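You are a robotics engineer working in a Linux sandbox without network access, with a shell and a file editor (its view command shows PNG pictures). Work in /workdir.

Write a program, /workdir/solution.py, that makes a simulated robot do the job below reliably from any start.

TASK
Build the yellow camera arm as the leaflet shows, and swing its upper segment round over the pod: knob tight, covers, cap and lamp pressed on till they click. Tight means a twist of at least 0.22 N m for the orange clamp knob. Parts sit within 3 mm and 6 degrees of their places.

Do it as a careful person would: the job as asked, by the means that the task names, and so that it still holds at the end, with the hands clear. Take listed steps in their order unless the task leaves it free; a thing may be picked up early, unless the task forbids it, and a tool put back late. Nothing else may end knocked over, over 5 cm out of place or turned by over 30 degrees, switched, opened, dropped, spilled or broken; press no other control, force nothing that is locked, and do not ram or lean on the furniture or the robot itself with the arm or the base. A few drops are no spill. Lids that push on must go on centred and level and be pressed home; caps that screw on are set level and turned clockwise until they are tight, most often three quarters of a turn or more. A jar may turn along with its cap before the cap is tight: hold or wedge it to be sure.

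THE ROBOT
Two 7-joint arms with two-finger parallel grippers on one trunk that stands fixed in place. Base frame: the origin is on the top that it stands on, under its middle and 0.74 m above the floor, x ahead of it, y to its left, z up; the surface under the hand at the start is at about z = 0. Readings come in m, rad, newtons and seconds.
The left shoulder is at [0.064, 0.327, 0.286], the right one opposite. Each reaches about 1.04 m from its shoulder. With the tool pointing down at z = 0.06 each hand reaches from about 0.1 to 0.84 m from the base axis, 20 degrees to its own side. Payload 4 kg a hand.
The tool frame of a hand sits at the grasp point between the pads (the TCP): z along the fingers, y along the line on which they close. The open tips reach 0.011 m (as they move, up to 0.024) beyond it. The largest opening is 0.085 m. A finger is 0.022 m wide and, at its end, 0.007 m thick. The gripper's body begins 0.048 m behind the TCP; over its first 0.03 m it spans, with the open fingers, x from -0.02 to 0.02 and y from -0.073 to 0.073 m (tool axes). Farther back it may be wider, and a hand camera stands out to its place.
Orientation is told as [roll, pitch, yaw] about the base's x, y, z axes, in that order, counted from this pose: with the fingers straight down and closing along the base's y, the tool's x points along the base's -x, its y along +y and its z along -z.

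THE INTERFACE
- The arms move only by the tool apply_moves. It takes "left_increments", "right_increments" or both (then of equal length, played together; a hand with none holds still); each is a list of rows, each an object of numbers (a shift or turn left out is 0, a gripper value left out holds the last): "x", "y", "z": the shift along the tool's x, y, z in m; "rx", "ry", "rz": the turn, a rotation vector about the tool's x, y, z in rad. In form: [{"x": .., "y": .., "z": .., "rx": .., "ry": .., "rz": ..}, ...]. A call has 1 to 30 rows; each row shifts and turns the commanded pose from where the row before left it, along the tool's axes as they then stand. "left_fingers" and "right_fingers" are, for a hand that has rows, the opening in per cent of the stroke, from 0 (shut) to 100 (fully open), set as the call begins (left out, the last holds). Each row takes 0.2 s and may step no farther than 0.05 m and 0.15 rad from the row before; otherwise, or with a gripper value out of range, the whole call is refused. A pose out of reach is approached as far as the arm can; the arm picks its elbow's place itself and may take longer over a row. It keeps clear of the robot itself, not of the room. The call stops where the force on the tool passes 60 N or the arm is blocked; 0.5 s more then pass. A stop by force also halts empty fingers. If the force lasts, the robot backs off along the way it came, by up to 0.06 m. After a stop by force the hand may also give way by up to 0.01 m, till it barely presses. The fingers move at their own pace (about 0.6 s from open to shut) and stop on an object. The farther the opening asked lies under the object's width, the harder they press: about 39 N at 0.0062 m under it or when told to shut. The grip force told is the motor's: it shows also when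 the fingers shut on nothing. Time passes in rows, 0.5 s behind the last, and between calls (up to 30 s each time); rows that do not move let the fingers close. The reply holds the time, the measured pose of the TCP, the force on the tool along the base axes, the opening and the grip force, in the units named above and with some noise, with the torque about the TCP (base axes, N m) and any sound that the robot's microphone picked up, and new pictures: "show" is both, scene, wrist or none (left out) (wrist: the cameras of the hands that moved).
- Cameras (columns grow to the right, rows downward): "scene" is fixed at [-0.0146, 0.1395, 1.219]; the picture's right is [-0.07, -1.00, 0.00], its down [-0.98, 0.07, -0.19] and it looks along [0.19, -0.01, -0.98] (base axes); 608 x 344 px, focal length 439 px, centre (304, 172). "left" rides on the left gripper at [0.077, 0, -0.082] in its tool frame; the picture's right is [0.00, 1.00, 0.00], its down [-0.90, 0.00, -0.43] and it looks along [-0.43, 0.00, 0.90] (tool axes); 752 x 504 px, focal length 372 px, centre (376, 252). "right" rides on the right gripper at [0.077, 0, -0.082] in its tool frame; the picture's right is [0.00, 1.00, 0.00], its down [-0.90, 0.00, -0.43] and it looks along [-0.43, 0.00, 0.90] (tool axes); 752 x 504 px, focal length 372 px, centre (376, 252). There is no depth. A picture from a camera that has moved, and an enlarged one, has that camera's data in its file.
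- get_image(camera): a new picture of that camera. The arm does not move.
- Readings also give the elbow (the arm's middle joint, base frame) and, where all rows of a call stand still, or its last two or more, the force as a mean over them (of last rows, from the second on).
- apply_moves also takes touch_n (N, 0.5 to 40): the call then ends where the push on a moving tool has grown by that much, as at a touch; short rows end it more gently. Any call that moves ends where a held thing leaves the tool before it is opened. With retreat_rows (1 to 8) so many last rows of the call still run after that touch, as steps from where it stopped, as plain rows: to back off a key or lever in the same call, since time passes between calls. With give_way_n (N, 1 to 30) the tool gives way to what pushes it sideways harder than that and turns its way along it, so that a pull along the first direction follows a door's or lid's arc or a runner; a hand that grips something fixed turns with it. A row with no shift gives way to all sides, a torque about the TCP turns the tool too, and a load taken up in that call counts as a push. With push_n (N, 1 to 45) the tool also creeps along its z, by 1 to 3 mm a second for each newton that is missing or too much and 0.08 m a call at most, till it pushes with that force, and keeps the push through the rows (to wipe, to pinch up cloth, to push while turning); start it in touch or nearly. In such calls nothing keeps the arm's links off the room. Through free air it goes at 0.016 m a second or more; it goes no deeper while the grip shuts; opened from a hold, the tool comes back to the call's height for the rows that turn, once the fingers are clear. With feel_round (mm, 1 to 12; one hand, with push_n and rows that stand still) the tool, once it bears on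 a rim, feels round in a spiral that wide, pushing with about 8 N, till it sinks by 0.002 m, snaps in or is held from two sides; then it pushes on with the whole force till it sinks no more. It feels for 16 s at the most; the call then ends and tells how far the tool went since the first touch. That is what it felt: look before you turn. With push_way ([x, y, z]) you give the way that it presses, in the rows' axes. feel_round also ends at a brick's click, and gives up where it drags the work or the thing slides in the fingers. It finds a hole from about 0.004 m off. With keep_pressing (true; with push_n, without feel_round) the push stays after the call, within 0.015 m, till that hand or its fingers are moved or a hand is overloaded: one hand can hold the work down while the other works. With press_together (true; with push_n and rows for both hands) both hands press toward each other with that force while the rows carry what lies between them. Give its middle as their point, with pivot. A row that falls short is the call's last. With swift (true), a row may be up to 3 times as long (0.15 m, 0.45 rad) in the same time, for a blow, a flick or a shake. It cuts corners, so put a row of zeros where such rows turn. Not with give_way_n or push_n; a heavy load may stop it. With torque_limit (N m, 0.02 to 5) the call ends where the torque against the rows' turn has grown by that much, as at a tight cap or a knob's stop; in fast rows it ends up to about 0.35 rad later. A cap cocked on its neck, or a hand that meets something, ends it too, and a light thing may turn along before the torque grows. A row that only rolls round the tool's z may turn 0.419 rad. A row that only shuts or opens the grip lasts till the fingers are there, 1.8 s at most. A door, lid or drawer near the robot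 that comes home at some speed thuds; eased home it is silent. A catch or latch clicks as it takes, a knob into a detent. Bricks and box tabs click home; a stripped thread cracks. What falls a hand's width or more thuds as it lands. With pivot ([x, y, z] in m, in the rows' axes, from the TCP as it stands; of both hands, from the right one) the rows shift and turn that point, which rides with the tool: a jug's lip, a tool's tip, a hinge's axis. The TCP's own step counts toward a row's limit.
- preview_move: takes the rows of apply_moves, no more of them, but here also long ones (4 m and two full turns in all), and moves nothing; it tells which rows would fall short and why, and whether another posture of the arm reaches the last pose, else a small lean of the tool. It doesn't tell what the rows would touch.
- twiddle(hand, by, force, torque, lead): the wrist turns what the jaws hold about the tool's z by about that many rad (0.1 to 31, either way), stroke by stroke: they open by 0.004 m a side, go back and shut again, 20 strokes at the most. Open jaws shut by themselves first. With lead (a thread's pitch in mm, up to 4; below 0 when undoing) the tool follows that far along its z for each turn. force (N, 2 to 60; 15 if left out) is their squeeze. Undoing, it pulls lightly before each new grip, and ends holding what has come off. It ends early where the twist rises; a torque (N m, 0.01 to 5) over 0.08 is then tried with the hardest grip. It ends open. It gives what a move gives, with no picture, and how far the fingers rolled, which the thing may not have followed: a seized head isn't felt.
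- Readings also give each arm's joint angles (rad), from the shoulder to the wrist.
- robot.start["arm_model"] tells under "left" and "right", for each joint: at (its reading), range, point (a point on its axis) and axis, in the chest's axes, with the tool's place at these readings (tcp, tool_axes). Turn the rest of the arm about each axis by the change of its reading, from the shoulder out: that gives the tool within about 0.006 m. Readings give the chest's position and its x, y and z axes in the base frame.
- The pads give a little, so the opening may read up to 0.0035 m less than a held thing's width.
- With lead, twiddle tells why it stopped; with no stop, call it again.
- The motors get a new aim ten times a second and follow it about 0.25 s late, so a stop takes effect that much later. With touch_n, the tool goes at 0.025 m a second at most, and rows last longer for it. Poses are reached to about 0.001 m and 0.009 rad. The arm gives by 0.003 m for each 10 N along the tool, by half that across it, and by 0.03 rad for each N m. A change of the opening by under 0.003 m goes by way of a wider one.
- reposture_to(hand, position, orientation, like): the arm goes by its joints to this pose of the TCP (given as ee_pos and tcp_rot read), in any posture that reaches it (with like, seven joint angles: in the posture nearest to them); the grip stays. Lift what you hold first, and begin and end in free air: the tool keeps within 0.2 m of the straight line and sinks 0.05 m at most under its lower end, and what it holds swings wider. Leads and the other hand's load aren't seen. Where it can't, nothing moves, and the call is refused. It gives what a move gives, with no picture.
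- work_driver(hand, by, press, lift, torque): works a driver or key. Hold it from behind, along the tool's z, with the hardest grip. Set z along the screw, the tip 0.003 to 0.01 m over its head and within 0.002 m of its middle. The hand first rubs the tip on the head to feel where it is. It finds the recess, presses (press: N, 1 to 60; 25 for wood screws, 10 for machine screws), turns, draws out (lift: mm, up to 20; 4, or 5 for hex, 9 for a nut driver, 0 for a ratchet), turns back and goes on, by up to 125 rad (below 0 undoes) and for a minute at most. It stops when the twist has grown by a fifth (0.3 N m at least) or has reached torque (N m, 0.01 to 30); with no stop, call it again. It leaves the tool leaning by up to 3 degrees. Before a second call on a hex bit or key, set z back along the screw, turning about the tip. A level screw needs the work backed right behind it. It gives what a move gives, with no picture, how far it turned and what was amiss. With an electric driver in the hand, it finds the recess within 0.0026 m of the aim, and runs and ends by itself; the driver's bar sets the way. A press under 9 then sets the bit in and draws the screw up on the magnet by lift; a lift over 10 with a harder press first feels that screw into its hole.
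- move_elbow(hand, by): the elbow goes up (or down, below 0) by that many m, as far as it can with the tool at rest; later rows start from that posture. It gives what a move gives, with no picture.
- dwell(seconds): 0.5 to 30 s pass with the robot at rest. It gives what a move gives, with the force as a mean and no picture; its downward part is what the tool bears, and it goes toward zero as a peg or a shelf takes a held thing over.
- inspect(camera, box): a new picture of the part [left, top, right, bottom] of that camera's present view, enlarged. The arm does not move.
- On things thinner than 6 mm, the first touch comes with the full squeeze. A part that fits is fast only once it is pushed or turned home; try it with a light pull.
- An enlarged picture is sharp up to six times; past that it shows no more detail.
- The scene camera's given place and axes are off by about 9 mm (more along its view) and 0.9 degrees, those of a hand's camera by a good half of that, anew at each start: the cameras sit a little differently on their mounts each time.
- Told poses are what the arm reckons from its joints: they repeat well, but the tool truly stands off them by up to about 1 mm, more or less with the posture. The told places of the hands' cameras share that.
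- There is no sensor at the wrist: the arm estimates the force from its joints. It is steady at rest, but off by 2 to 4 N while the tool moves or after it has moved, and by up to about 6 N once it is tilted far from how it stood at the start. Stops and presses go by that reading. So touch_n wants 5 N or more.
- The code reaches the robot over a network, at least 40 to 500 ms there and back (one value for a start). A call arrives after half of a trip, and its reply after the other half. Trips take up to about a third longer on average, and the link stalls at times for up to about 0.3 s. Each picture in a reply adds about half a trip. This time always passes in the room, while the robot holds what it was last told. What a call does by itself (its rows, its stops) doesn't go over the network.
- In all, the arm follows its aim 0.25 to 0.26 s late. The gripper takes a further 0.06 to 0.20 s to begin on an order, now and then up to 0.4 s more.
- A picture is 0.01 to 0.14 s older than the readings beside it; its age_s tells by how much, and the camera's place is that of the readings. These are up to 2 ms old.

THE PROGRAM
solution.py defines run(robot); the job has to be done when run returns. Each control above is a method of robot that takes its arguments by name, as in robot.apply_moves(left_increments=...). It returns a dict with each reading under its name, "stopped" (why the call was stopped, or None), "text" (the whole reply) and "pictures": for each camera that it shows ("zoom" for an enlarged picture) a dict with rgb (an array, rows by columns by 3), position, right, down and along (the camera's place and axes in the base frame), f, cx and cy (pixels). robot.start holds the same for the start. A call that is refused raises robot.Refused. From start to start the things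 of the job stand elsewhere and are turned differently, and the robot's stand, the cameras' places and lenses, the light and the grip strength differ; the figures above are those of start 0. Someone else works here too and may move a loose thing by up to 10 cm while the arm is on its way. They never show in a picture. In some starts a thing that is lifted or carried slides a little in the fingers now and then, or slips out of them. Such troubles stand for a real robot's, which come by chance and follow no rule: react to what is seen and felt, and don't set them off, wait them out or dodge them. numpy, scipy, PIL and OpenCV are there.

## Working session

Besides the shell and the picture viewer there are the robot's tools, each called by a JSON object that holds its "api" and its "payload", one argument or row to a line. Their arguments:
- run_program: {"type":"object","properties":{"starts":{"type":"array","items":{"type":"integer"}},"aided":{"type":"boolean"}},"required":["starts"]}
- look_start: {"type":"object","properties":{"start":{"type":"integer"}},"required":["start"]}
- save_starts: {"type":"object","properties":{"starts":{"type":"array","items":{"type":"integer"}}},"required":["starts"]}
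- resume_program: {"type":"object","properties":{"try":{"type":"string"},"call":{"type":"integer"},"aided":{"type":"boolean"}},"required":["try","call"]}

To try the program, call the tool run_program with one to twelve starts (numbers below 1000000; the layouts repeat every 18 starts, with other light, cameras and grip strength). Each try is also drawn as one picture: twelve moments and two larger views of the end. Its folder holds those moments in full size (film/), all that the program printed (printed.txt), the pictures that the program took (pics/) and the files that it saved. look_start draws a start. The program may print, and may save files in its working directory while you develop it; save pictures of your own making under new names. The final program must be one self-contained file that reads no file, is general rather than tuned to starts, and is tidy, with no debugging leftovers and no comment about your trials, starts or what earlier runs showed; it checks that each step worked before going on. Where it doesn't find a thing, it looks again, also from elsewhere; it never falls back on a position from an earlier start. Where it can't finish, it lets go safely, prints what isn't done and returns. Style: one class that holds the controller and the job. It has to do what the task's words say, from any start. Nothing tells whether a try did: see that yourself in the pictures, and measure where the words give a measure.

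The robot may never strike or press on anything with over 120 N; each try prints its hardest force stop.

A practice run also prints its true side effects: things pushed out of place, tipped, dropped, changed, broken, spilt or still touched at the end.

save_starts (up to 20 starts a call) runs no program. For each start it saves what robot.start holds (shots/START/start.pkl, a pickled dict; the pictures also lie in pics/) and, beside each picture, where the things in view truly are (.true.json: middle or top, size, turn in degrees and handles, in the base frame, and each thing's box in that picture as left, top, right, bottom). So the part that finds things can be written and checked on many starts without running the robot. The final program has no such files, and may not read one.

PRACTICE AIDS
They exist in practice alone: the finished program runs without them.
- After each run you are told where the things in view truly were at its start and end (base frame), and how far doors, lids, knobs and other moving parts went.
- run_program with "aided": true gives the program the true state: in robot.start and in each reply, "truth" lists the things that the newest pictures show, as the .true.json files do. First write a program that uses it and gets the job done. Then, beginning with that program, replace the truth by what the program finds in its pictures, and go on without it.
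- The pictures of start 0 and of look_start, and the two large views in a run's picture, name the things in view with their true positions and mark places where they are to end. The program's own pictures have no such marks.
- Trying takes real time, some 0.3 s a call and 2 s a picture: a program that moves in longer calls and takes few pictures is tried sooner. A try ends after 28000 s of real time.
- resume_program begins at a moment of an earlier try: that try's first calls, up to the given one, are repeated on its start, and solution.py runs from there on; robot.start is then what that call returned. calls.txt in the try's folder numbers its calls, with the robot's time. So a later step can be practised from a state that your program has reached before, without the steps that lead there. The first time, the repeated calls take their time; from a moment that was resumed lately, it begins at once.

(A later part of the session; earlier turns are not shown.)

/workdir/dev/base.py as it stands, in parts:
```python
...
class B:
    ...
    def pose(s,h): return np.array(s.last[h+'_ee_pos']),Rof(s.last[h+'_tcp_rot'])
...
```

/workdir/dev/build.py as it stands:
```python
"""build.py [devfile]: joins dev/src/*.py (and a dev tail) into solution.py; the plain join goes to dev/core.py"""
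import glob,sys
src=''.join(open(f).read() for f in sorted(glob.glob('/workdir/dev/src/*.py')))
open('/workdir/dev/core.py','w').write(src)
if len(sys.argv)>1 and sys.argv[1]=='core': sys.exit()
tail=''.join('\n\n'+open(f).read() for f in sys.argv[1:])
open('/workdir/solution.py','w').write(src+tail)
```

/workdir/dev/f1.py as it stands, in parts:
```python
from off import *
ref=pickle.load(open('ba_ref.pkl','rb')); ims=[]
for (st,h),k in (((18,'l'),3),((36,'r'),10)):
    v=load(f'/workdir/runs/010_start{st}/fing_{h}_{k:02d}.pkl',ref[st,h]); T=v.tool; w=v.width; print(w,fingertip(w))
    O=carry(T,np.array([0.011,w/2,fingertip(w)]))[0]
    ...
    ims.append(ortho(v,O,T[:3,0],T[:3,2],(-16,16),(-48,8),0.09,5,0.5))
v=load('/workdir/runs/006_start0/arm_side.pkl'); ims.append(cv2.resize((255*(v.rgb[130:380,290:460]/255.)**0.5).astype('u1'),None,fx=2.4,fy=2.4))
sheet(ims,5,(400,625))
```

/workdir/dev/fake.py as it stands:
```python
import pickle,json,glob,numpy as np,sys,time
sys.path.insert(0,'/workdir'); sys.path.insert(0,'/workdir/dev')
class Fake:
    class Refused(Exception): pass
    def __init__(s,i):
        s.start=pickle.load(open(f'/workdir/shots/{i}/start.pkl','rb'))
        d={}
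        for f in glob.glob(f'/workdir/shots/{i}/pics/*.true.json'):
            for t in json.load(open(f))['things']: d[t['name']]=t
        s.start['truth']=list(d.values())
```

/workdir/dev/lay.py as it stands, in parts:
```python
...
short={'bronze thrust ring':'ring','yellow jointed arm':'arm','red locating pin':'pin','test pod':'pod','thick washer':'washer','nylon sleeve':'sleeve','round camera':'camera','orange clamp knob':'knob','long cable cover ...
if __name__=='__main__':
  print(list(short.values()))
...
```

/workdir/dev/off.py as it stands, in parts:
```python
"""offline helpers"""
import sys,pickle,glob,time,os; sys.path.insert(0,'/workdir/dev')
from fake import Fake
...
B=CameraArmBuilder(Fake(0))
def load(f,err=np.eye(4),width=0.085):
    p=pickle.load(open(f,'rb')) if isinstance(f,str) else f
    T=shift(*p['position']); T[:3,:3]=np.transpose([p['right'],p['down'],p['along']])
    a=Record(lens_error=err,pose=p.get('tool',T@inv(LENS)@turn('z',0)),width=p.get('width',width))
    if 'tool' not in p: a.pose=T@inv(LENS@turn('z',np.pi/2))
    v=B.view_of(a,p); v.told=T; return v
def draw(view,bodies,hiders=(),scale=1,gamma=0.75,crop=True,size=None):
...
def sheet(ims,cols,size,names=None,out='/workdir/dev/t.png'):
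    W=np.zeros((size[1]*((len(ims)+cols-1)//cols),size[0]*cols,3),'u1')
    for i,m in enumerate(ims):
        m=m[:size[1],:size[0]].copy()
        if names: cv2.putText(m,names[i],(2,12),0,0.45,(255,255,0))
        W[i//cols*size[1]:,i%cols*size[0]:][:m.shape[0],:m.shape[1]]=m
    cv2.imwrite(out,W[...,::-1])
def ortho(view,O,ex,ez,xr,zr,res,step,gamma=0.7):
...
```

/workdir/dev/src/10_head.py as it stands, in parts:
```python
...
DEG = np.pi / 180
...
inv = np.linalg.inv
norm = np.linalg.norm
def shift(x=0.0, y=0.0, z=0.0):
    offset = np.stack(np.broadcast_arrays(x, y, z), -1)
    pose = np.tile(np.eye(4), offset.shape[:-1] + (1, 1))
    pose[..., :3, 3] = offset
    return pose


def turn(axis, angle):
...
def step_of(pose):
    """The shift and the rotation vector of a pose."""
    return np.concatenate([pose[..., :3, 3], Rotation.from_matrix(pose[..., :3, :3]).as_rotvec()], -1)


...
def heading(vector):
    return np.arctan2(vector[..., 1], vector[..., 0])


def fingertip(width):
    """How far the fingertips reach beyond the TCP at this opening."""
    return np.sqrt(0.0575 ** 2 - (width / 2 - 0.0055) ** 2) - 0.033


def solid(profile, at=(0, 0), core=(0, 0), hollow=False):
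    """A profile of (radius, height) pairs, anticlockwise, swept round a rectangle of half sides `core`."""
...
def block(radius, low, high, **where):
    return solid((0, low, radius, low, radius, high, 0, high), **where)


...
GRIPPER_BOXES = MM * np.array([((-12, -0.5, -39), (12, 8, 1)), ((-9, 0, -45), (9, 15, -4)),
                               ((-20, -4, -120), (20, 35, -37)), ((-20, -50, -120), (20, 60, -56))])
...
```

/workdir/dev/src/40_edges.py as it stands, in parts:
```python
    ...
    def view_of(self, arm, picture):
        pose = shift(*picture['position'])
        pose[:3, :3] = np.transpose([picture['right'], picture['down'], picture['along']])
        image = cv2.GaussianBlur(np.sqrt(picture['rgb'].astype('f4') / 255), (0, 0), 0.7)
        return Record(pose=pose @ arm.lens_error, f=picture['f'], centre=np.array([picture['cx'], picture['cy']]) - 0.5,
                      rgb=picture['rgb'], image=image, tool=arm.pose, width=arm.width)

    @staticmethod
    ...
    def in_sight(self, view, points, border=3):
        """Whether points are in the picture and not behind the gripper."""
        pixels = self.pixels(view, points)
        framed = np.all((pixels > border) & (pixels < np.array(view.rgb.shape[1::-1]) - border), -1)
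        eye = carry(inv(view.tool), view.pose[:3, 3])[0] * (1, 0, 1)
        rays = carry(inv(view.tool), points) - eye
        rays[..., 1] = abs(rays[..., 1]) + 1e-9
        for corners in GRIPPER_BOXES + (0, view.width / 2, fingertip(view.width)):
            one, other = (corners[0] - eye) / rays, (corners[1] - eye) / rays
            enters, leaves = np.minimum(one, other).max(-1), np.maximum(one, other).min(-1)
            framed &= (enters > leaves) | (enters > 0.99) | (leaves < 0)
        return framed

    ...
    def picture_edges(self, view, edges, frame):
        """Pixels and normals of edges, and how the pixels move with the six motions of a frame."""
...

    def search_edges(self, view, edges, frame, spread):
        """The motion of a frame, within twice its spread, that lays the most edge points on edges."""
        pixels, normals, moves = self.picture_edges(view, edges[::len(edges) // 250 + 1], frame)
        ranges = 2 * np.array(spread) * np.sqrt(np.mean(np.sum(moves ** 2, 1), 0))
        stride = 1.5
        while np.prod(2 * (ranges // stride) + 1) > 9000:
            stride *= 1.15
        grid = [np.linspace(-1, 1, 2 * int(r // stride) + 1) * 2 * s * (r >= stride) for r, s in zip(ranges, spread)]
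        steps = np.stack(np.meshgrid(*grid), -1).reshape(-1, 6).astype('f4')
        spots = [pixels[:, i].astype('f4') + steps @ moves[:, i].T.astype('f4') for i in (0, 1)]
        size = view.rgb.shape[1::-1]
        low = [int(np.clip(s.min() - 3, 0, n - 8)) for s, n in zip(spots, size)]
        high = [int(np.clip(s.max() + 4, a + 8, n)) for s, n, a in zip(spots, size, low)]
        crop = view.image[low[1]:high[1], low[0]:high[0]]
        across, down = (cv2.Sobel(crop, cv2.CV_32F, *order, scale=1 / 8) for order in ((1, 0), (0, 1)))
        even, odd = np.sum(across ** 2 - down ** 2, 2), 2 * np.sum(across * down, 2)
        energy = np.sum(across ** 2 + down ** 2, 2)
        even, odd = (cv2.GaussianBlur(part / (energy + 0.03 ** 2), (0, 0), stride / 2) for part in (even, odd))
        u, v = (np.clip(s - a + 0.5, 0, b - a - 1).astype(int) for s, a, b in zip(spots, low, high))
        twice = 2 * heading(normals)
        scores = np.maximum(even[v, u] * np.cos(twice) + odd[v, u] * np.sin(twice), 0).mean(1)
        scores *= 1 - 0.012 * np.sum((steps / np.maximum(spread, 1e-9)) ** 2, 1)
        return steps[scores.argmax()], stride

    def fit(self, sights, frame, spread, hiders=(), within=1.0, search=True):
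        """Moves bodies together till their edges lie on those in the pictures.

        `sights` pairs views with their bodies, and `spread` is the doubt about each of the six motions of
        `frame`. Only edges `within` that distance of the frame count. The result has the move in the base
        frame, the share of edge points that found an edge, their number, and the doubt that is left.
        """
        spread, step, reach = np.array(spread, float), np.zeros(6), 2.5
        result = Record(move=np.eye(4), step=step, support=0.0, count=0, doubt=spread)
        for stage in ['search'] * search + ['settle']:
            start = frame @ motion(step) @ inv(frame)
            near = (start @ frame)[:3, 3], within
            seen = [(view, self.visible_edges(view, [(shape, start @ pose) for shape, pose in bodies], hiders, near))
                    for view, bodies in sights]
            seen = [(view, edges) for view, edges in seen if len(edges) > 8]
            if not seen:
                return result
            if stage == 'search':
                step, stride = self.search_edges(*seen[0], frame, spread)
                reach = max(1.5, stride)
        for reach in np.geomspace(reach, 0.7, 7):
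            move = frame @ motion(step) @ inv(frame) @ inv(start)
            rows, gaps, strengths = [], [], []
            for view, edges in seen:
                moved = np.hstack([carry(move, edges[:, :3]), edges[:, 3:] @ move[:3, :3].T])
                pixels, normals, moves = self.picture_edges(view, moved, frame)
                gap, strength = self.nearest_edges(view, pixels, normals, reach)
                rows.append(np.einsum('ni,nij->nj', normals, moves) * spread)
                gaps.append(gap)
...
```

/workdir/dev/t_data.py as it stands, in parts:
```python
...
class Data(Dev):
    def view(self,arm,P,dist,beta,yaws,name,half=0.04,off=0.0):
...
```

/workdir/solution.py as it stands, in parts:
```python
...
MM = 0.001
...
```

View /workdir/dev/t.png

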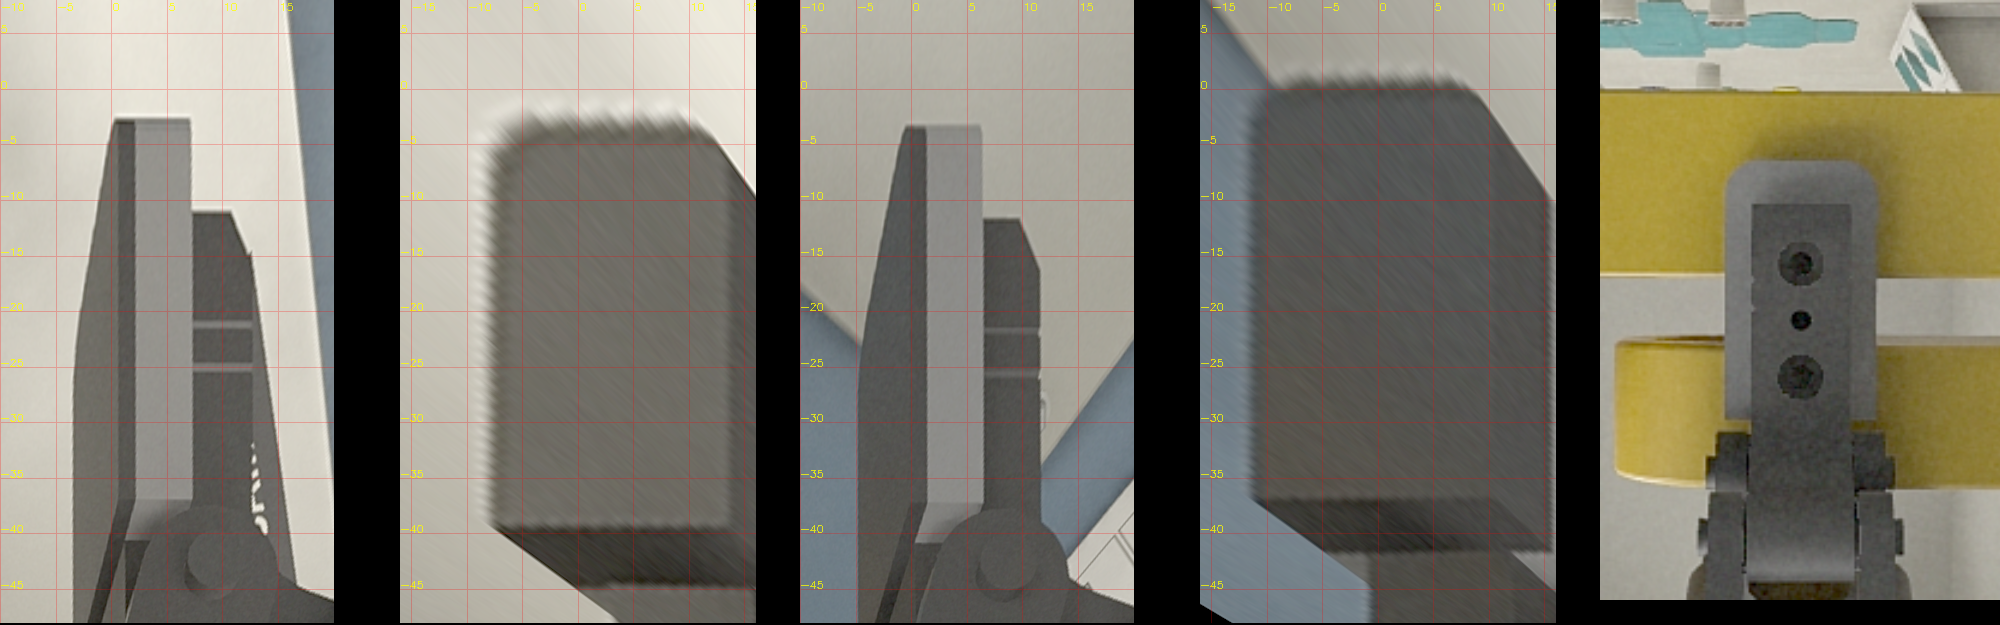

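```bash
cd /workdir/dev && python3 - <<'E'
s=open('src/40_edges.py').read()
s=s.replace("rgb=picture['rgb'], image=image, tool=arm.pose, width=arm.width)","rgb=picture['rgb'], image=image, tool=arm.pose,\n                      gripper=GRIPPER_BOXES + (0, arm.width / 2, fingertip(arm.width)))")
s=s.replace("for corners in GRIPPER_BOXES + (0, view.width / 2, fingertip(view.width)):","for corners in view.gripper:")
open('src/40_edges.py','w').write(s)
s=open('off.py').read().replace("v.told=T;","v.told=T; v.width=a.width;").replace("import sys,pickle","import os; os.environ['OMP_NUM_THREADS']=os.environ['OPENBLAS_NUM_THREADS']='1'\nimport sys,pickle"); open('off.py','w').write(s)
E
python3 build.py core; cat > f2.py <<'E'
from off import *
ref=pickle.load(open('ba_ref.pkl','rb')); ims=[]
def finger(g=0.0,t=6.6,r=5,body=13.7):
    return [block(r,g,g+1.5,at=(0,18.75),core=(11-r,18.75-r)),block(r,g+1.5,g+t,at=(0,18.75),core=(11-r,18.75-r)),block(0.3,g+t,g+body,at=(0,26),core=(7,19.7))]
def calib(vs,F):
    sights=[]
    for v in vs:
        w=Record(**vars(v)); w.gripper=v.gripper[2:]; w.pose=inv(v.tool)@v.pose; w.tool=np.eye(4)
        sights.append((w,[(F,turn('z',k*np.pi)@shift(0,v.width/2,fingertip(v.width))@turn('x',-np.pi/2)) for k in (0,1)]))
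    frame=sights[0][0].pose
    r=B.fit(sights,frame,[.006,.006,.007,0,0,0])
    s2=[(v,[(s,r.move@p) for s,p in b]) for v,b in sights]
    r2=B.fit(s2,frame,[.002,.002,.002,.006,.006,.006],search=False)
    move=r2.move@r.move
    return inv(frame)@inv(move)@frame, r2,[(v,[(s,move@p) for s,p in b]) for v,b in sights]
if __name__=='__main__':
  for (st,h),E in ref.items():
    k0=1 if h=='l' else 8
    V=[load(f'/workdir/runs/010_start{st}/fing_{h}_{k:02d}.pkl') for k in range(k0,k0+7)]
    print(st,h,step_of(E)*np.repeat([1000,1/DEG],3),[v.width for v in V])
    for sel in([0],[6],[2],[0,3],[0,2,4]):
        e,r,s=calib([V[i] for i in sel],finger())
        lens=inv(V[0].tool)@V[0].told
        d=step_of(lens@e@inv(lens@E))*np.repeat([1000,1/DEG],3)
        print('   ',sel,d,'sup %.2f'%r.support,r.doubt*np.repeat([1000,1/DEG],3))
        if sel==[0,3] and h=='l':
            for v,b in s: ims.append(draw(v,b,size=(900,330),gamma=0.5))
  sheet(ims,2,(900,330))
E
time python3 f2.py
```

```text
18 l [ 2.34 -6.93 -9.47  0.31  0.25  0.01] [0.0853, 0.0603, 0.0403, 0.0224, 0.0, 0.04, 0.0848]
    [0] [-1.04 -0.43  0.35  0.06 -0.02 -0.04] sup 0.71 [0.36 0.45 0.21 0.23 0.14 0.09]
    [6] [-1.14 -0.37  0.34  0.04 -0.04 -0.03] sup 0.72 [0.36 0.45 0.21 0.23 0.14 0.09]
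    [2] [-1.05 -0.35  0.67 -0.01 -0.22 -0.05] sup 0.87 [0.29 0.65 0.27 0.3  0.12 0.12]
    [0, 3] [-1.02 -0.48  0.32  0.07  0.06 -0.14] sup 0.76 [0.24 0.37 0.18 0.18 0.1  0.06]
    [0, 2, 4] [-1.03 -0.37  0.45 -0.02  0.06  0.01] sup 0.64 [0.23 0.34 0.17 0.16 0.1  0.06]
18 r [ 2.84  5.03  1.52 -0.59 -0.42 -0.2 ] [0.0853, 0.0603, 0.04, 0.0221, 0.0, 0.04, 0.0853]
    [0] [-0.29  0.1   0.94 -0.02  0.18 -0.09] sup 0.81 [0.29 0.32 0.16 0.18 0.13 0.08]
    [6] [-0.4   0.04  0.76 -0.03  0.18 -0.11] sup 0.81 [0.29 0.32 0.16 0.18 0.13 0.08]
    [2] [-0.79  0.1   1.78 -0.04  0.32 -0.03] sup 0.72 [0.2  0.46 0.21 0.23 0.1  0.12]
    [0, 3] [-0.39  0.11  1.11 -0.01 -0.12 -0.05] sup 0.78 [0.15 0.26 0.14 0.14 0.07 0.04]
    [0, 2, 4] [-0.29  0.35  1.18  0.21  0.2   0.61] sup 0.53 [0.14 0.28 0.15 0.15 0.07 0.05]
36 l [  4.82   4.66 -11.68   0.01   0.46   0.44] [0.0853, 0.0605, 0.0403, 0.0225, 0.0, 0.0399, 0.0853]
    [0] [-0.74  0.44  1.26  0.22  0.02 -0.54] sup 0.52 [0.37 0.42 0.2  0.22 0.15 0.11]
    [6] [-0.78  0.37  1.1   0.15  0.04 -0.5 ] sup 0.52 [0.37 0.42 0.19 0.21 0.15 0.1 ]
    [2] [-1.04  0.59  6.06 -0.03  0.01  0.09] sup 0.60 [0.26 0.53 0.26 0.25 0.12 0.14]
    [0, 3] [-0.72  0.61  0.16 -0.07  0.29 -0.13] sup 0.70 [0.14 0.31 0.12 0.15 0.06 0.05]
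    [0, 2, 4] [-0.87  0.63  0.44 -0.06  0.04 -0.08] sup 0.52 [0.18 0.3  0.13 0.14 0.08 0.05]
36 r [ 0.21 -5.3  -3.5   0.36 -0.27 -0.16] [0.0853, 0.0601, 0.0399, 0.0221, 0.0, 0.0399, 0.0853]
    [0] [-0.    0.32 -0.31 -0.02 -0.12 -0.08] sup 0.83 [0.35 0.44 0.21 0.23 0.14 0.09]
    [6] [-0.08  0.25 -0.1  -0.03 -0.11 -0.07] sup 0.83 [0.35 0.43 0.21 0.23 0.14 0.09]
    [2] [-0.58  0.31  0.84 -0.1  -0.32  0.04] sup 0.78 [0.35 0.65 0.26 0.31 0.16 0.13]
    [0, 3] [-0.04  0.33 -0.2  -0.01 -0.26 -0.07] sup 0.80 [0.28 0.37 0.19 0.19 0.12 0.06]
    [0, 2, 4] [-0.1   0.35  0.12 -0.06 -0.45  0.01] sup 0.63 [0.3  0.36 0.2  0.18 0.13 0.07]
real	0m2.837s
user	0m2.553s
sys	0m0.248s
```

View /workdir/dev/t.png

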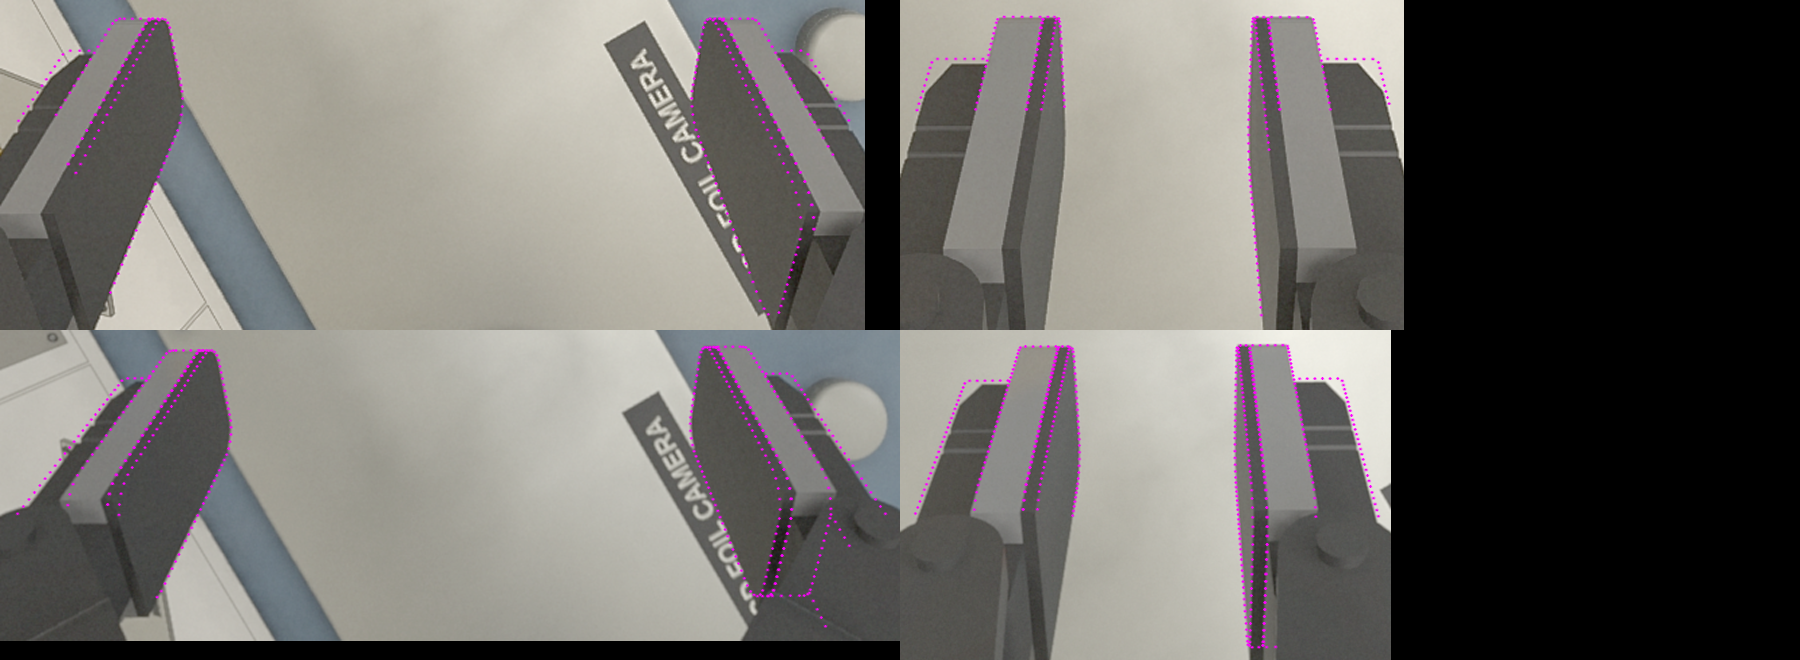

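```bash
cd /workdir/dev && python3 - <<'E'
s=open('src/40_edges.py').read()
a=s.index('    def search_edges'); b=s.index('    def fit(')
s=s[:a]+'''    def search_edges(self, view, edges, frame, spread):
        """The motion of a frame, within twice its spread, that lays the most edge points on edges."""
        pixels, normals, moves = self.picture_edges(view, edges[::len(edges) // 250 + 1], frame)
        rates = np.sqrt(np.mean(np.sum(moves ** 2, 1), 0))
        ranges, best, twice = 2 * spread * rates, np.zeros(6), 2 * heading(normals).astype('f4')
        while True:
            stride = 1.5
            while np.prod(2 * (ranges // stride) + 1) > 4000:
                stride *= 1.1
            grid = [np.linspace(-r, r, 2 * int(r // stride) + 1) * (r >= stride) for r in ranges]
            steps = best + np.stack(np.meshgrid(*grid), -1).reshape(-1, 6) / rates
            spots = [pixels[:, i].astype('f4') + steps.astype('f4') @ moves[:, i].T.astype('f4') for i in (0, 1)]
            size = view.rgb.shape[1::-1]
            low = [int(np.clip(s.min() - 3, 0, n - 8)) for s, n in zip(spots, size)]
            high = [int(np.clip(s.max() + 4, a + 8, n)) for s, n, a in zip(spots, size, low)]
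            crop = view.image[low[1]:high[1], low[0]:high[0]]
            across, down = (cv2.Sobel(crop, cv2.CV_32F, *order, scale=1 / 8) for order in ((1, 0), (0, 1)))
            even, odd = np.sum(across ** 2 - down ** 2, 2), 2 * np.sum(across * down, 2)
            energy = np.sum(across ** 2 + down ** 2, 2)
            even, odd = (cv2.GaussianBlur(part / (energy + 0.03 ** 2), (0, 0), stride / 2.5) for part in (even, odd))
            u, v = (np.clip(s - a + 0.5, 0, b - a - 1).astype(int) for s, a, b in zip(spots, low, high))
            scores = np.maximum(even[v, u] * np.cos(twice) + odd[v, u] * np.sin(twice), 0).mean(1)
            best = steps[np.argmax(scores * (1 - 0.012 * np.sum((steps / np.maximum(spread, 1e-9)) ** 2, 1)))]
            if stride < 2 or np.all(ranges <= 2.2 * stride):
                return best
            ranges = np.minimum(ranges, 2.2 * stride)

'''+s[b:]
s=s.replace("""                step, stride = self.search_edges(*seen[0], frame, spread)
                reach = max(1.5, stride)
        for reach in np.geomspace(reach, 0.7, 7):""","""                step = self.search_edges(*seen[0], frame, spread)
        for reach in np.geomspace(2, 0.7, 7):""").replace("spread, step, reach = np.array(spread, float), np.zeros(6), 2.5","spread, step = np.array(spread, float), np.zeros(6)")
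open('src/40_edges.py','w').write(s)
E
python3 build.py core; cat > f2.py <<'E'
from off import *
ref=pickle.load(open('ba_ref.pkl','rb')); ims=[]
def finger(g=0.0,t=6.6,r=5,body=13.2,rub=1.5,top=7,hw=7):
    return [block(r,g,g+rub,at=(0,18.75),core=(11-r,18.75-r)),block(r,g+rub,g+t,at=(0,18.75),core=(11-r,18.75-r)),solid((0,g+t,4,g+t,4,g+body-2,0.1,g+body,0,g+body),at=(0,top+14),core=(hw-4,10))][:2]+[block(0.3,g+t,g+body,at=(0,top+15.3),core=(hw,15))]
SIGHT=shift(z=0.005)@turn('y',-41*DEG)
def calib(vs,F,start=None):
    sights=[]
    for v in vs:
        w=Record(**vars(v)); w.gripper=(); w.pose=inv(v.tool)@v.pose; w.tool=np.eye(4)
        sights.append((w,[(F,turn('z',k*np.pi)@shift(0,v.width/2,fingertip(v.width))@turn('x',-np.pi/2)) for k in (0,1)]))
    move=B.fit(sights,SIGHT,[.007,.007,.008,0,0,0]).move if start is None else start
    s2=[(v,[(s,move@p) for s,p in b]) for v,b in sights]
    r2=B.fit(s2,move@SIGHT,[.001,.001,.002,.006,.006,.006],search=False)
    move=r2.move@move; frame=sights[0][0].pose; r2.total=move
    return inv(frame)@inv(move)@frame, r2,[(v,[(s,move@p) for s,p in b]) for v,b in sights]
if __name__=='__main__':
  D={}
  for (st,h),E in ref.items():
    k0=1 if h=='l' else 8
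    D[st,h]=[load(f'/workdir/runs/010_start{st}/fing_{h}_{k:02d}.pkl') for k in range(k0,k0+7)]
  P=dict(g=0.0,t=6.6,r=5,body=13.2,rub=1.5,top=7,hw=7)
  M={k:calib([V[0],V[3]],finger(**P))[1].total for k,V in D.items()}
  def score(P):
    out=[]
    for k,V in D.items():
        r=calib([V[0],V[2],V[3]],finger(**P),M[k])[1]; out.append(r.support)
    return np.mean(out)
  best=score(P)
  for d in (0.3,0.15):
    for n in P:
        for sg in (1,-1):
            while True:
                Q=dict(P); Q[n]=round(P[n]+sg*d*(2 if n in('r','top','hw') else 1),2); s=score(Q)
                if s>best+0.001: best,P=s,Q
                else: break
    print(P,best)
  for k,V in D.items():
    for sel in([0],[6],[2],[0,3],[2,0],[0,2,3]):
        e,r,s=calib([V[i] for i in sel],finger(**P))
        lens=inv(V[0].tool)@V[0].told
        print(k,'%-10s'%sel,step_of(lens@e@inv(lens@ref[k]))*np.repeat([1000,1/DEG],3),'sup %.2f'%r.support)
E
time python3 f2.py
```

```text
{'g': 0.0, 't': 6.6, 'r': 5, 'body': 13.2, 'rub': 1.5, 'top': 5.8, 'hw': 7} 0.6581638
{'g': 0.15, 't': 6.6, 'r': 4.7, 'body': 13.35, 'rub': 1.5, 'top': 6.1, 'hw': 7} 0.6908821
(18, 'l') [0]        [-0.75 -0.43  0.03  0.05  0.07 -0.06] sup 0.65
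(18, 'l') [6]        [-0.84 -0.37  0.05  0.03  0.03 -0.05] sup 0.65
(18, 'l') [2]        [-0.58 -0.33 -0.    0.03 -0.05 -0.04] sup 0.74
(18, 'l') [0, 3]     [-0.66 -0.47 -0.    0.01  0.32 -0.16] sup 0.69
(18, 'l') [2, 0]     [-0.7  -0.36  0.03  0.04  0.22  0.05] sup 0.69
(18, 'l') [0, 2, 3]  [-0.67 -0.41  0.02  0.01  0.3  -0.1 ] sup 0.68
(18, 'r') [0]        [-0.06  0.11  0.7  -0.01  0.17 -0.08] sup 0.74
(18, 'r') [6]        [-0.16  0.05  0.53 -0.02  0.16 -0.1 ] sup 0.73
(18, 'r') [2]        [-0.36  0.12  1.12 -0.05  0.39 -0.03] sup 0.68
(18, 'r') [0, 3]     [-0.08  0.13  0.72  0.02  0.1  -0.02] sup 0.74
(18, 'r') [2, 0]     [-0.13  0.11  0.76 -0.01 -0.02 -0.08] sup 0.71
(18, 'r') [0, 2, 3]  [-0.14  0.13  0.77  0.02 -0.02 -0.03] sup 0.72
(36, 'l') [0]        [-0.54  0.51  0.82  0.17  0.11 -0.33] sup 0.48
(36, 'l') [6]        [-0.54  0.59 -0.1  -0.04  0.16 -0.01] sup 0.64
(36, 'l') [2]        [-0.52  0.64 -0.16 -0.02  0.13 -0.06] sup 0.72
(36, 'l') [0, 3]     [-0.39  0.65 -0.12 -0.01  0.46 -0.03] sup 0.65
(36, 'l') [2, 0]     [-0.54  0.64  1.53  0.    0.11 -0.07] sup 0.50
(36, 'l') [0, 2, 3]  [-0.45  0.65 -0.14 -0.05  0.3  -0.05] sup 0.66
(36, 'r') [0]        [ 0.27  0.32 -0.59 -0.01  0.03 -0.09] sup 0.71
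(36, 'r') [6]        [ 0.21  0.24 -0.43 -0.01  0.05 -0.09] sup 0.72
(36, 'r') [2]        [-0.14  0.32  0.   -0.07 -0.09  0.02] sup 0.69
(36, 'r') [0, 3]     [ 0.27  0.32 -0.58 -0.01  0.06 -0.08] sup 0.71
(36, 'r') [2, 0]     [ 0.18  0.34 -0.53  0.02 -0.2  -0.06] sup 0.69
(36, 'r') [0, 2, 3]  [ 0.2   0.32 -0.52 -0.   -0.11 -0.06] sup 0.70
real	0m10.717s
user	0m10.355s
sys	0m0.348s
```

```bash
cd /workdir/dev && cat > f3.py <<'E'
from off import *
F=[block(4.7,0.15,1.65,at=(0,18.75),core=(6.3,14.05)),block(4.7,1.65,6.75,at=(0,18.75),core=(6.3,14.05)),block(0.3,6.75,13.5,at=(0,21.4),core=(7,15))]
SIGHT=shift(z=0.005)@turn('y',-41*DEG)
def calib(vs):
    sights=[]
    for v in vs:
        w=Record(**vars(v)); w.gripper=(); w.pose=inv(v.tool)@v.pose; w.tool=np.eye(4)
        sights.append((w,[(F,turn('z',k*np.pi)@shift(0,v.width/2,fingertip(v.width))@turn('x',-np.pi/2)) for k in (0,1)]))
    move=np.eye(4)
    for spread in ([7,7,8,0,0,0],[.7,.7,2,0,6,8],[.5,.5,1,6,6,6]):
        r=B.fit([(v,[(s,move@p) for s,p in b]) for v,b in sights],move@SIGHT,np.array(spread)*MM); move=r.move@move
    frame=sights[0][0].pose
    return inv(frame)@inv(move)@frame, r
if __name__=='__main__':
  ref=pickle.load(open('ba_ref.pkl','rb'))
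  for (st,h),E in ref.items():
    k0=1 if h=='l' else 8
    V=[load(f'/workdir/runs/010_start{st}/fing_{h}_{k:02d}.pkl') for k in range(k0,k0+7)]
    for sel in([0],[2],[0,2],[2,0]):
        e,r=calib([V[i] for i in sel]); lens=inv(V[0].tool)@V[0].told
        print(st,h,'%-10s'%sel,step_of(lens@e@inv(lens@E))*np.repeat([1000,1/DEG],3),'sup %.2f'%r.support)
  log,pics=pickle.load(open('/workdir/runs/009_start0/data.pkl','rb')); out={}
  for h in('left','right'):
    V=[]
    for hh,p,(t,R),w,q in pics[10:]:
        if hh==h: T=shift(*t); T[:3,:3]=R; V.append(load(dict(p,tool=T,width=w)))
    for s in (V[:1],V[1:],V):
        e,r=calib(s); print(h,step_of(e)*np.repeat([1000,1/DEG],3),r.support)
    out[h]=e
  pickle.dump(out,open('cal0.pkl','wb'))
E
python3 f3.py; grep -n "view(\|def run" -A0 /workdir/runs/005_start0/solution.py | tail -22 | cut -c1-200
```

```text
18 l [0]        [-0.72 -0.43  0.03  0.04  0.21 -0.06] sup 0.65
18 l [2]        [-0.59 -0.33 -0.01  0.02  0.11 -0.03] sup 0.75
18 l [0, 2]     [-0.68 -0.36  0.03  0.03  0.38  0.05] sup 0.69
18 l [2, 0]     [-0.68 -0.36  0.03  0.03  0.38  0.05] sup 0.69
18 r [0]        [-0.07  0.1   0.71 -0.01  0.06 -0.1 ] sup 0.73
18 r [2]        [-0.35  0.12  1.13 -0.02  0.29 -0.08] sup 0.68
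18 r [0, 2]     [-0.14  0.11  0.76 -0.   -0.15 -0.09] sup 0.71
18 r [2, 0]     [-0.14  0.11  0.77 -0.   -0.16 -0.09] sup 0.71
36 l [0]        [-0.49  0.68 -0.09 -0.06  0.23  0.01] sup 0.63
36 l [2]        [-0.54  0.64 -0.19 -0.08  0.2   0.05] sup 0.72
36 l [0, 2]     [-0.51  0.65 -0.11 -0.09  0.2  -0.05] sup 0.67
36 l [2, 0]     [-0.51  0.65 -0.11 -0.09  0.2  -0.05] sup 0.66
36 r [0]        [ 0.29  0.31 -0.6  -0.    0.15 -0.1 ] sup 0.71
36 r [2]        [-0.14  0.32  0.   -0.05  0.09 -0.02] sup 0.69
36 r [0, 2]     [ 0.19  0.32 -0.53  0.02 -0.14 -0.08] sup 0.69
36 r [2, 0]     [ 0.18  0.33 -0.36 -0.01 -0.2  -0.1 ] sup 0.66
left [-0.31  3.12  0.46 -0.4   0.18 -0.01] 0.69349915
left [-0.27  3.66 -0.21 -0.08  0.18  0.09] 0.76357627
left [-0.4   3.47  0.29 -0.19  0.23 -0.01] 0.72753185
right [-0.81 -0.46  2.13  0.05  0.12 -0.34] 0.6694395
right [-1.1  -0.4   1.5   0.17  0.19 -0.42] 0.6918203
right [-1.21  0.08  1.85  0.39  0.25 -0.48] 0.6755455
46:def view(b,h,P,dist,yaw,elev,name=None,half=0.04,off=0.0):
--
56:def run(robot):
--
61:    view(b,'right',[0.42,0.06,0.0],0.45,0,H-0.2,'plate',0.15)
62:    view(b,'right',[0.45,0.16,0.1],0.3,0,H-0.1,'post_top',0.06)
63:    view(b,'right',[0.36,-0.05,0.0],0.3,0,H,'seat_top',0.04)
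64:    view(b,'right',T['yellow jointed arm']['centre'],0.35,0.47,H,'arm_top',0.1)
65:    view(b,'right',T['yellow jointed arm']['centre'],0.35,0.47,H-0.3,'arm_top2',0.1)
66:    view(b,'right',T['test pod']['centre'],0.25,0,H,'pod_top',0.03)
67:    view(b,'right',T['green signal lamp']['centre'],0.25,0.5,H,'lamp_top',0.03)
68:    view(b,'right',T['short cable cover']['centre'],0.25,0.5,H,'short_top',0.04)
69:    view(b,'right',T['grey elbow cap']['centre'],0.25,0.5,H,'cap_top',0.03)
70:    view(b,'right',[0.45,0.16,0.08],0.3,0.3,0.8,None)
71:    view(b,'right',[0.45,0.16,0.08],0.3,0.3,0.2,'post_side',0.09)
--
73:    view(b,'right',[0.36,-0.05,0.01],0.25,1.0,0.5,'seat_side',0.03)
--
76:        view(b,'left',T[n]['centre'],0.28,0,H+(0.3 if k in('cam','ring') else 0),k+'_top',0.06 if k in('holder','long') else 0.03)
```

```bash
cd /workdir/dev && cat > m1.py <<'E'
from off import *
cal=pickle.load(open('cal0.pkl','rb'))
POS=dict(pod=(412,-449,'right',45),sleeve=(86,-172,'right',30),lamp=(191,-121,'right',26),cap=(253,99,'right',15),knob=(251,262,'left',27),camera=(166,316.5,'left',88))
ims=[]
for n,(x,y,h,H) in POS.items():
    v=load(f'/workdir/runs/010_start0/side_{n}.pkl',cal[h]); O=np.array([x,y,0])*MM
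    d=O-v.pose[:3,3]; d[2]=0; d/=norm(d); ex=np.array([d[1],-d[0],0])
    R=27 if n in('pod',) else 22
    if n=='camera': ims+= [ortho(v,O,ex,(0,0,1),(-22,22),(a,a+50),0.1,5,0.55) for a in(-4,42)]
    else: ims.append(ortho(v,O,ex,(0,0,1),(-R,R),(-4,H+5 if H>40 else 46),0.11 if n=='pod' else 0.1,5,0.55))
v=load('/workdir/runs/005_start0/pin_top.pkl',cal['left']); a=-141*DEG; t=84*DEG
ax=np.array([np.cos(a)*np.sin(t),np.sin(a)*np.sin(t),np.cos(t)])
v.gripper=()
c=np.array([.341,.431,.007])
ims.append(ortho(v,c-0.032*ax,(-np.sin(a),np.cos(a),0),ax,(-25,25),(-4,70),0.15,5))
sheet(ims,4,(490,500))
E
python3 m1.py
```

```text
(no output)
```

View /workdir/dev/t.png

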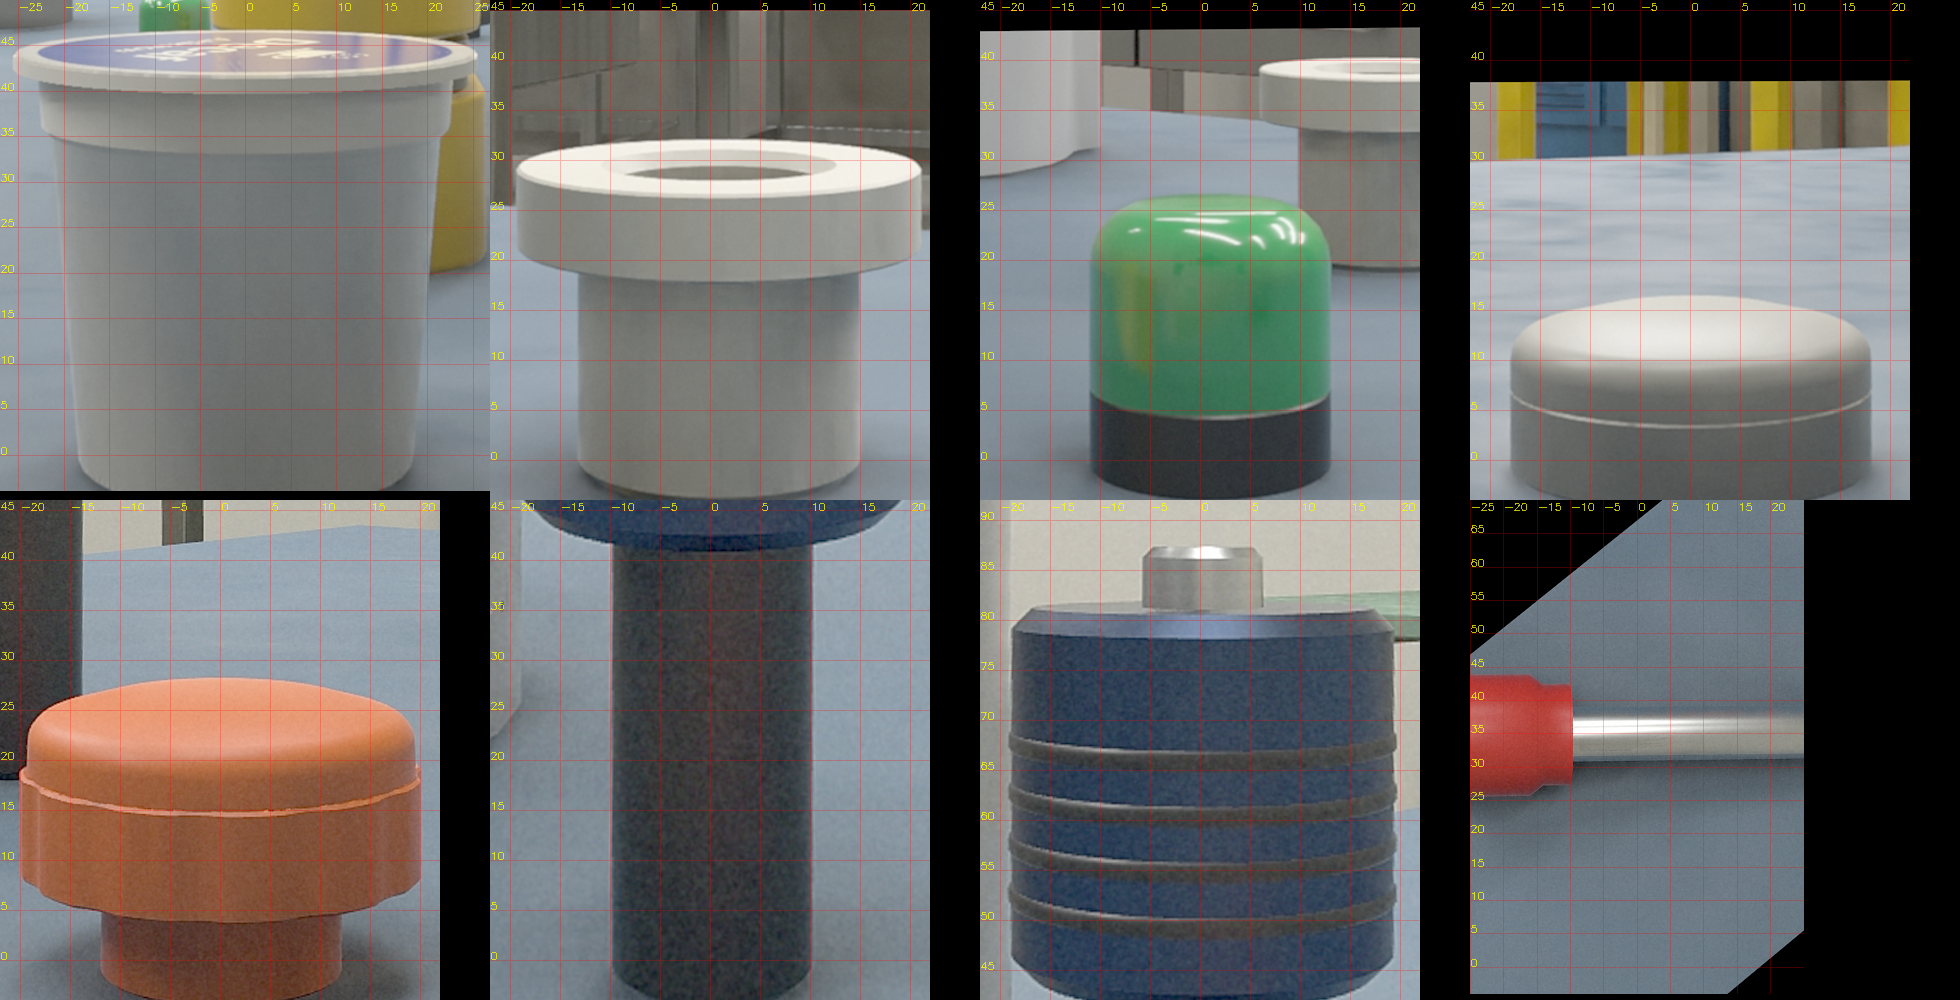

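```bash
cd /workdir/dev && cat > m2.py <<'E'
from off import *
cal=pickle.load(open('cal0.pkl','rb')); R5='/workdir/runs/005_start0/'
v=load(R5+'pin_top.pkl',cal['left']); a=(-141-90)*DEG; t=84*DEG
ax=np.array([np.cos(a)*np.sin(t),np.sin(a)*np.sin(t),np.cos(t)]); c=np.array([.341,.431,.007])
A=ortho(v,c-0.032*ax,ax,(-np.sin(a),np.cos(a),0),(-4,70),(-13,13),0.09,5)
v=load(R5+'arm_top.pkl',cal['right']); a=(-63+180)*DEG; ex=np.array([np.cos(a),np.sin(a),0]); ey=np.array([-ex[1],ex[0],0]); O=np.array([.322,-.25,0])-0.107*ex
Bm=ortho(v,O+(0,0,0.049),ex,ey,(-30,145),(-27,27),0.15,5)
C=ortho(v,O+(0,0,0.044),ex,ey,(130,190),(-27,27),0.15,5)
D=ortho(v,O+(0,0,0.025),ex,ey,(185,245),(-27,27),0.15,5)
v=load('/workdir/runs/006_start0/arm_side.pkl'); 
W=np.zeros((1030,1980,3),'u1')
def put(m,x,y): W[y:y+m.shape[0],x:x+m.shape[1]]=m[:W.shape[0]-y,:W.shape[1]-x]
put(Bm,0,0);put(C,1175,0);put(D,1580,0);put(A,0,370)
v=load(R5+'post_side.pkl',cal['right']); O=np.array([.447,.163,0]); d=O-v.pose[:3,3]; d[2]=0; d/=norm(d)
put(ortho(v,O,(d[1],-d[0],0),(0,0,1),(-80,50),(-5,178),0.28,10,0.5),830,370)
v=load(R5+'post_top.pkl',cal['right'])
put(ortho(v,O+(0,0,0.09),(0,-1,0),(1,0,0),(-80,50),(-50,50),0.2,10,0.5),1310,370)
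v=load(R5+'holder_top.pkl',cal['left'])
put(ortho(v,(.455,.38,.026),(0,-1,0),(1,0,0),(-80,80),(-37,37),0.2,10,0.8),0,660)
cv2.imwrite('t.png',W[...,::-1])
E
python3 m2.py; grep -n "arm" /workdir/runs/006_start0/solution.py | cut -c1-220 | head; grep -n "def run" -A28 /workdir/runs/006_start0/solution.py | cut -c1-200
```

```text
64:      ('right','test pod','pod',0.03,0),('right','green signal lamp','lamp',0.01,0),('right','short cable cover','short',0.006,-1),('right','grey elbow cap','cap',0.006,0),('right','nylon sleeve','sleeve',0.024,90),('
71:        if k=='arm': yaw=np.radians(-63)
80:        b.go(h,[0.38,0.12*s,0.33],[0,0,-H*s if k!='arm' else 0])
82:        half={'cam':0.055,'arm':0.1,'long':0.035,'pin':0.035}.get(k,0.028)
57:def run(robot):
58-    b=B(robot)
59-    T={t['name']:t for t in robot.start['truth']}
60-    H=np.pi/2
61-    b.go('left',[0.4,0.4,0.3],[0,0,0])
62-    b.go('right',[0.35,-0.3,0.3],[0,0,0])
63-    jobs=[('left','thick washer','washer',0.001,0),('left','orange clamp knob','knob',0.015,0),('left','long cable cover','long',0.006,-76),('left','red locating pin','pin',0.001,None),('left','rou
64-      ('right','test pod','pod',0.03,0),('right','green signal lamp','lamp',0.01,0),('right','short cable cover','short',0.006,-1),('right','grey elbow cap','cap',0.006,0),('right','nylon sleeve','
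65-    for h,n,k,zt,yaw in jobs:
66-        o='right' if h=='left' else 'left'; s=1 if h=='left' else -1
67-        t=T[n]; c=np.array(t['centre']); w=t['size'][1]
68-        if k=='pin':
69-            yaw=-38; c[:2]+=0.022*np.array([-0.62,0.78]); yaw=-51
70-        yaw=np.radians(yaw)
71-        if k=='arm': yaw=np.radians(-63)
72-        z=zt+tip(w)
73-        b.go(h,[c[0],c[1],0.25],[0,0,yaw],fingers=min(100,(w+0.02)/0.085*100))
74-        b.go(h,[c[0],c[1],z+0.02],[0,0,yaw])
75-        b.go(h,[c[0],c[1],z],[0,0,yaw],step=0.01)
76-        r=robot.apply_moves(**{h+'_increments':[{}],h+'_fingers':0},show='wrist'); b.last=r
77-        print(k,r[h+'_width'],r[h+'_gripper_force'],r[h+'_ee_pos'],r[h+'_ft_force'])
78-        r=b.go(h,[c[0],c[1],0.25],[0,0,yaw],show='wrist'); b.save(r['pictures'][h],k+'_hand')
79-        print(k,r[h+'_width'],r[h+'_gripper_force'],r[h+'_ee_pos'],r[h+'_ft_force'])
80-        b.go(h,[0.38,0.12*s,0.33],[0,0,-H*s if k!='arm' else 0])
81-        P=np.array([0.38,0.12*s,0.33-z+t['size'][2]/2*(k!='pin')+0.007*(k=='pin')])
82-        half={'cam':0.055,'arm':0.1,'long':0.035,'pin':0.035}.get(k,0.028)
83-        view(b,o,P,0.25,H*s,0.0,k+'_side',half)
84-        if k=='washer':
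85-            pic=view(b,o,[0.38,0.12*s,0.42],0.33,H*s,0.0,'grip_a',0.16)
```

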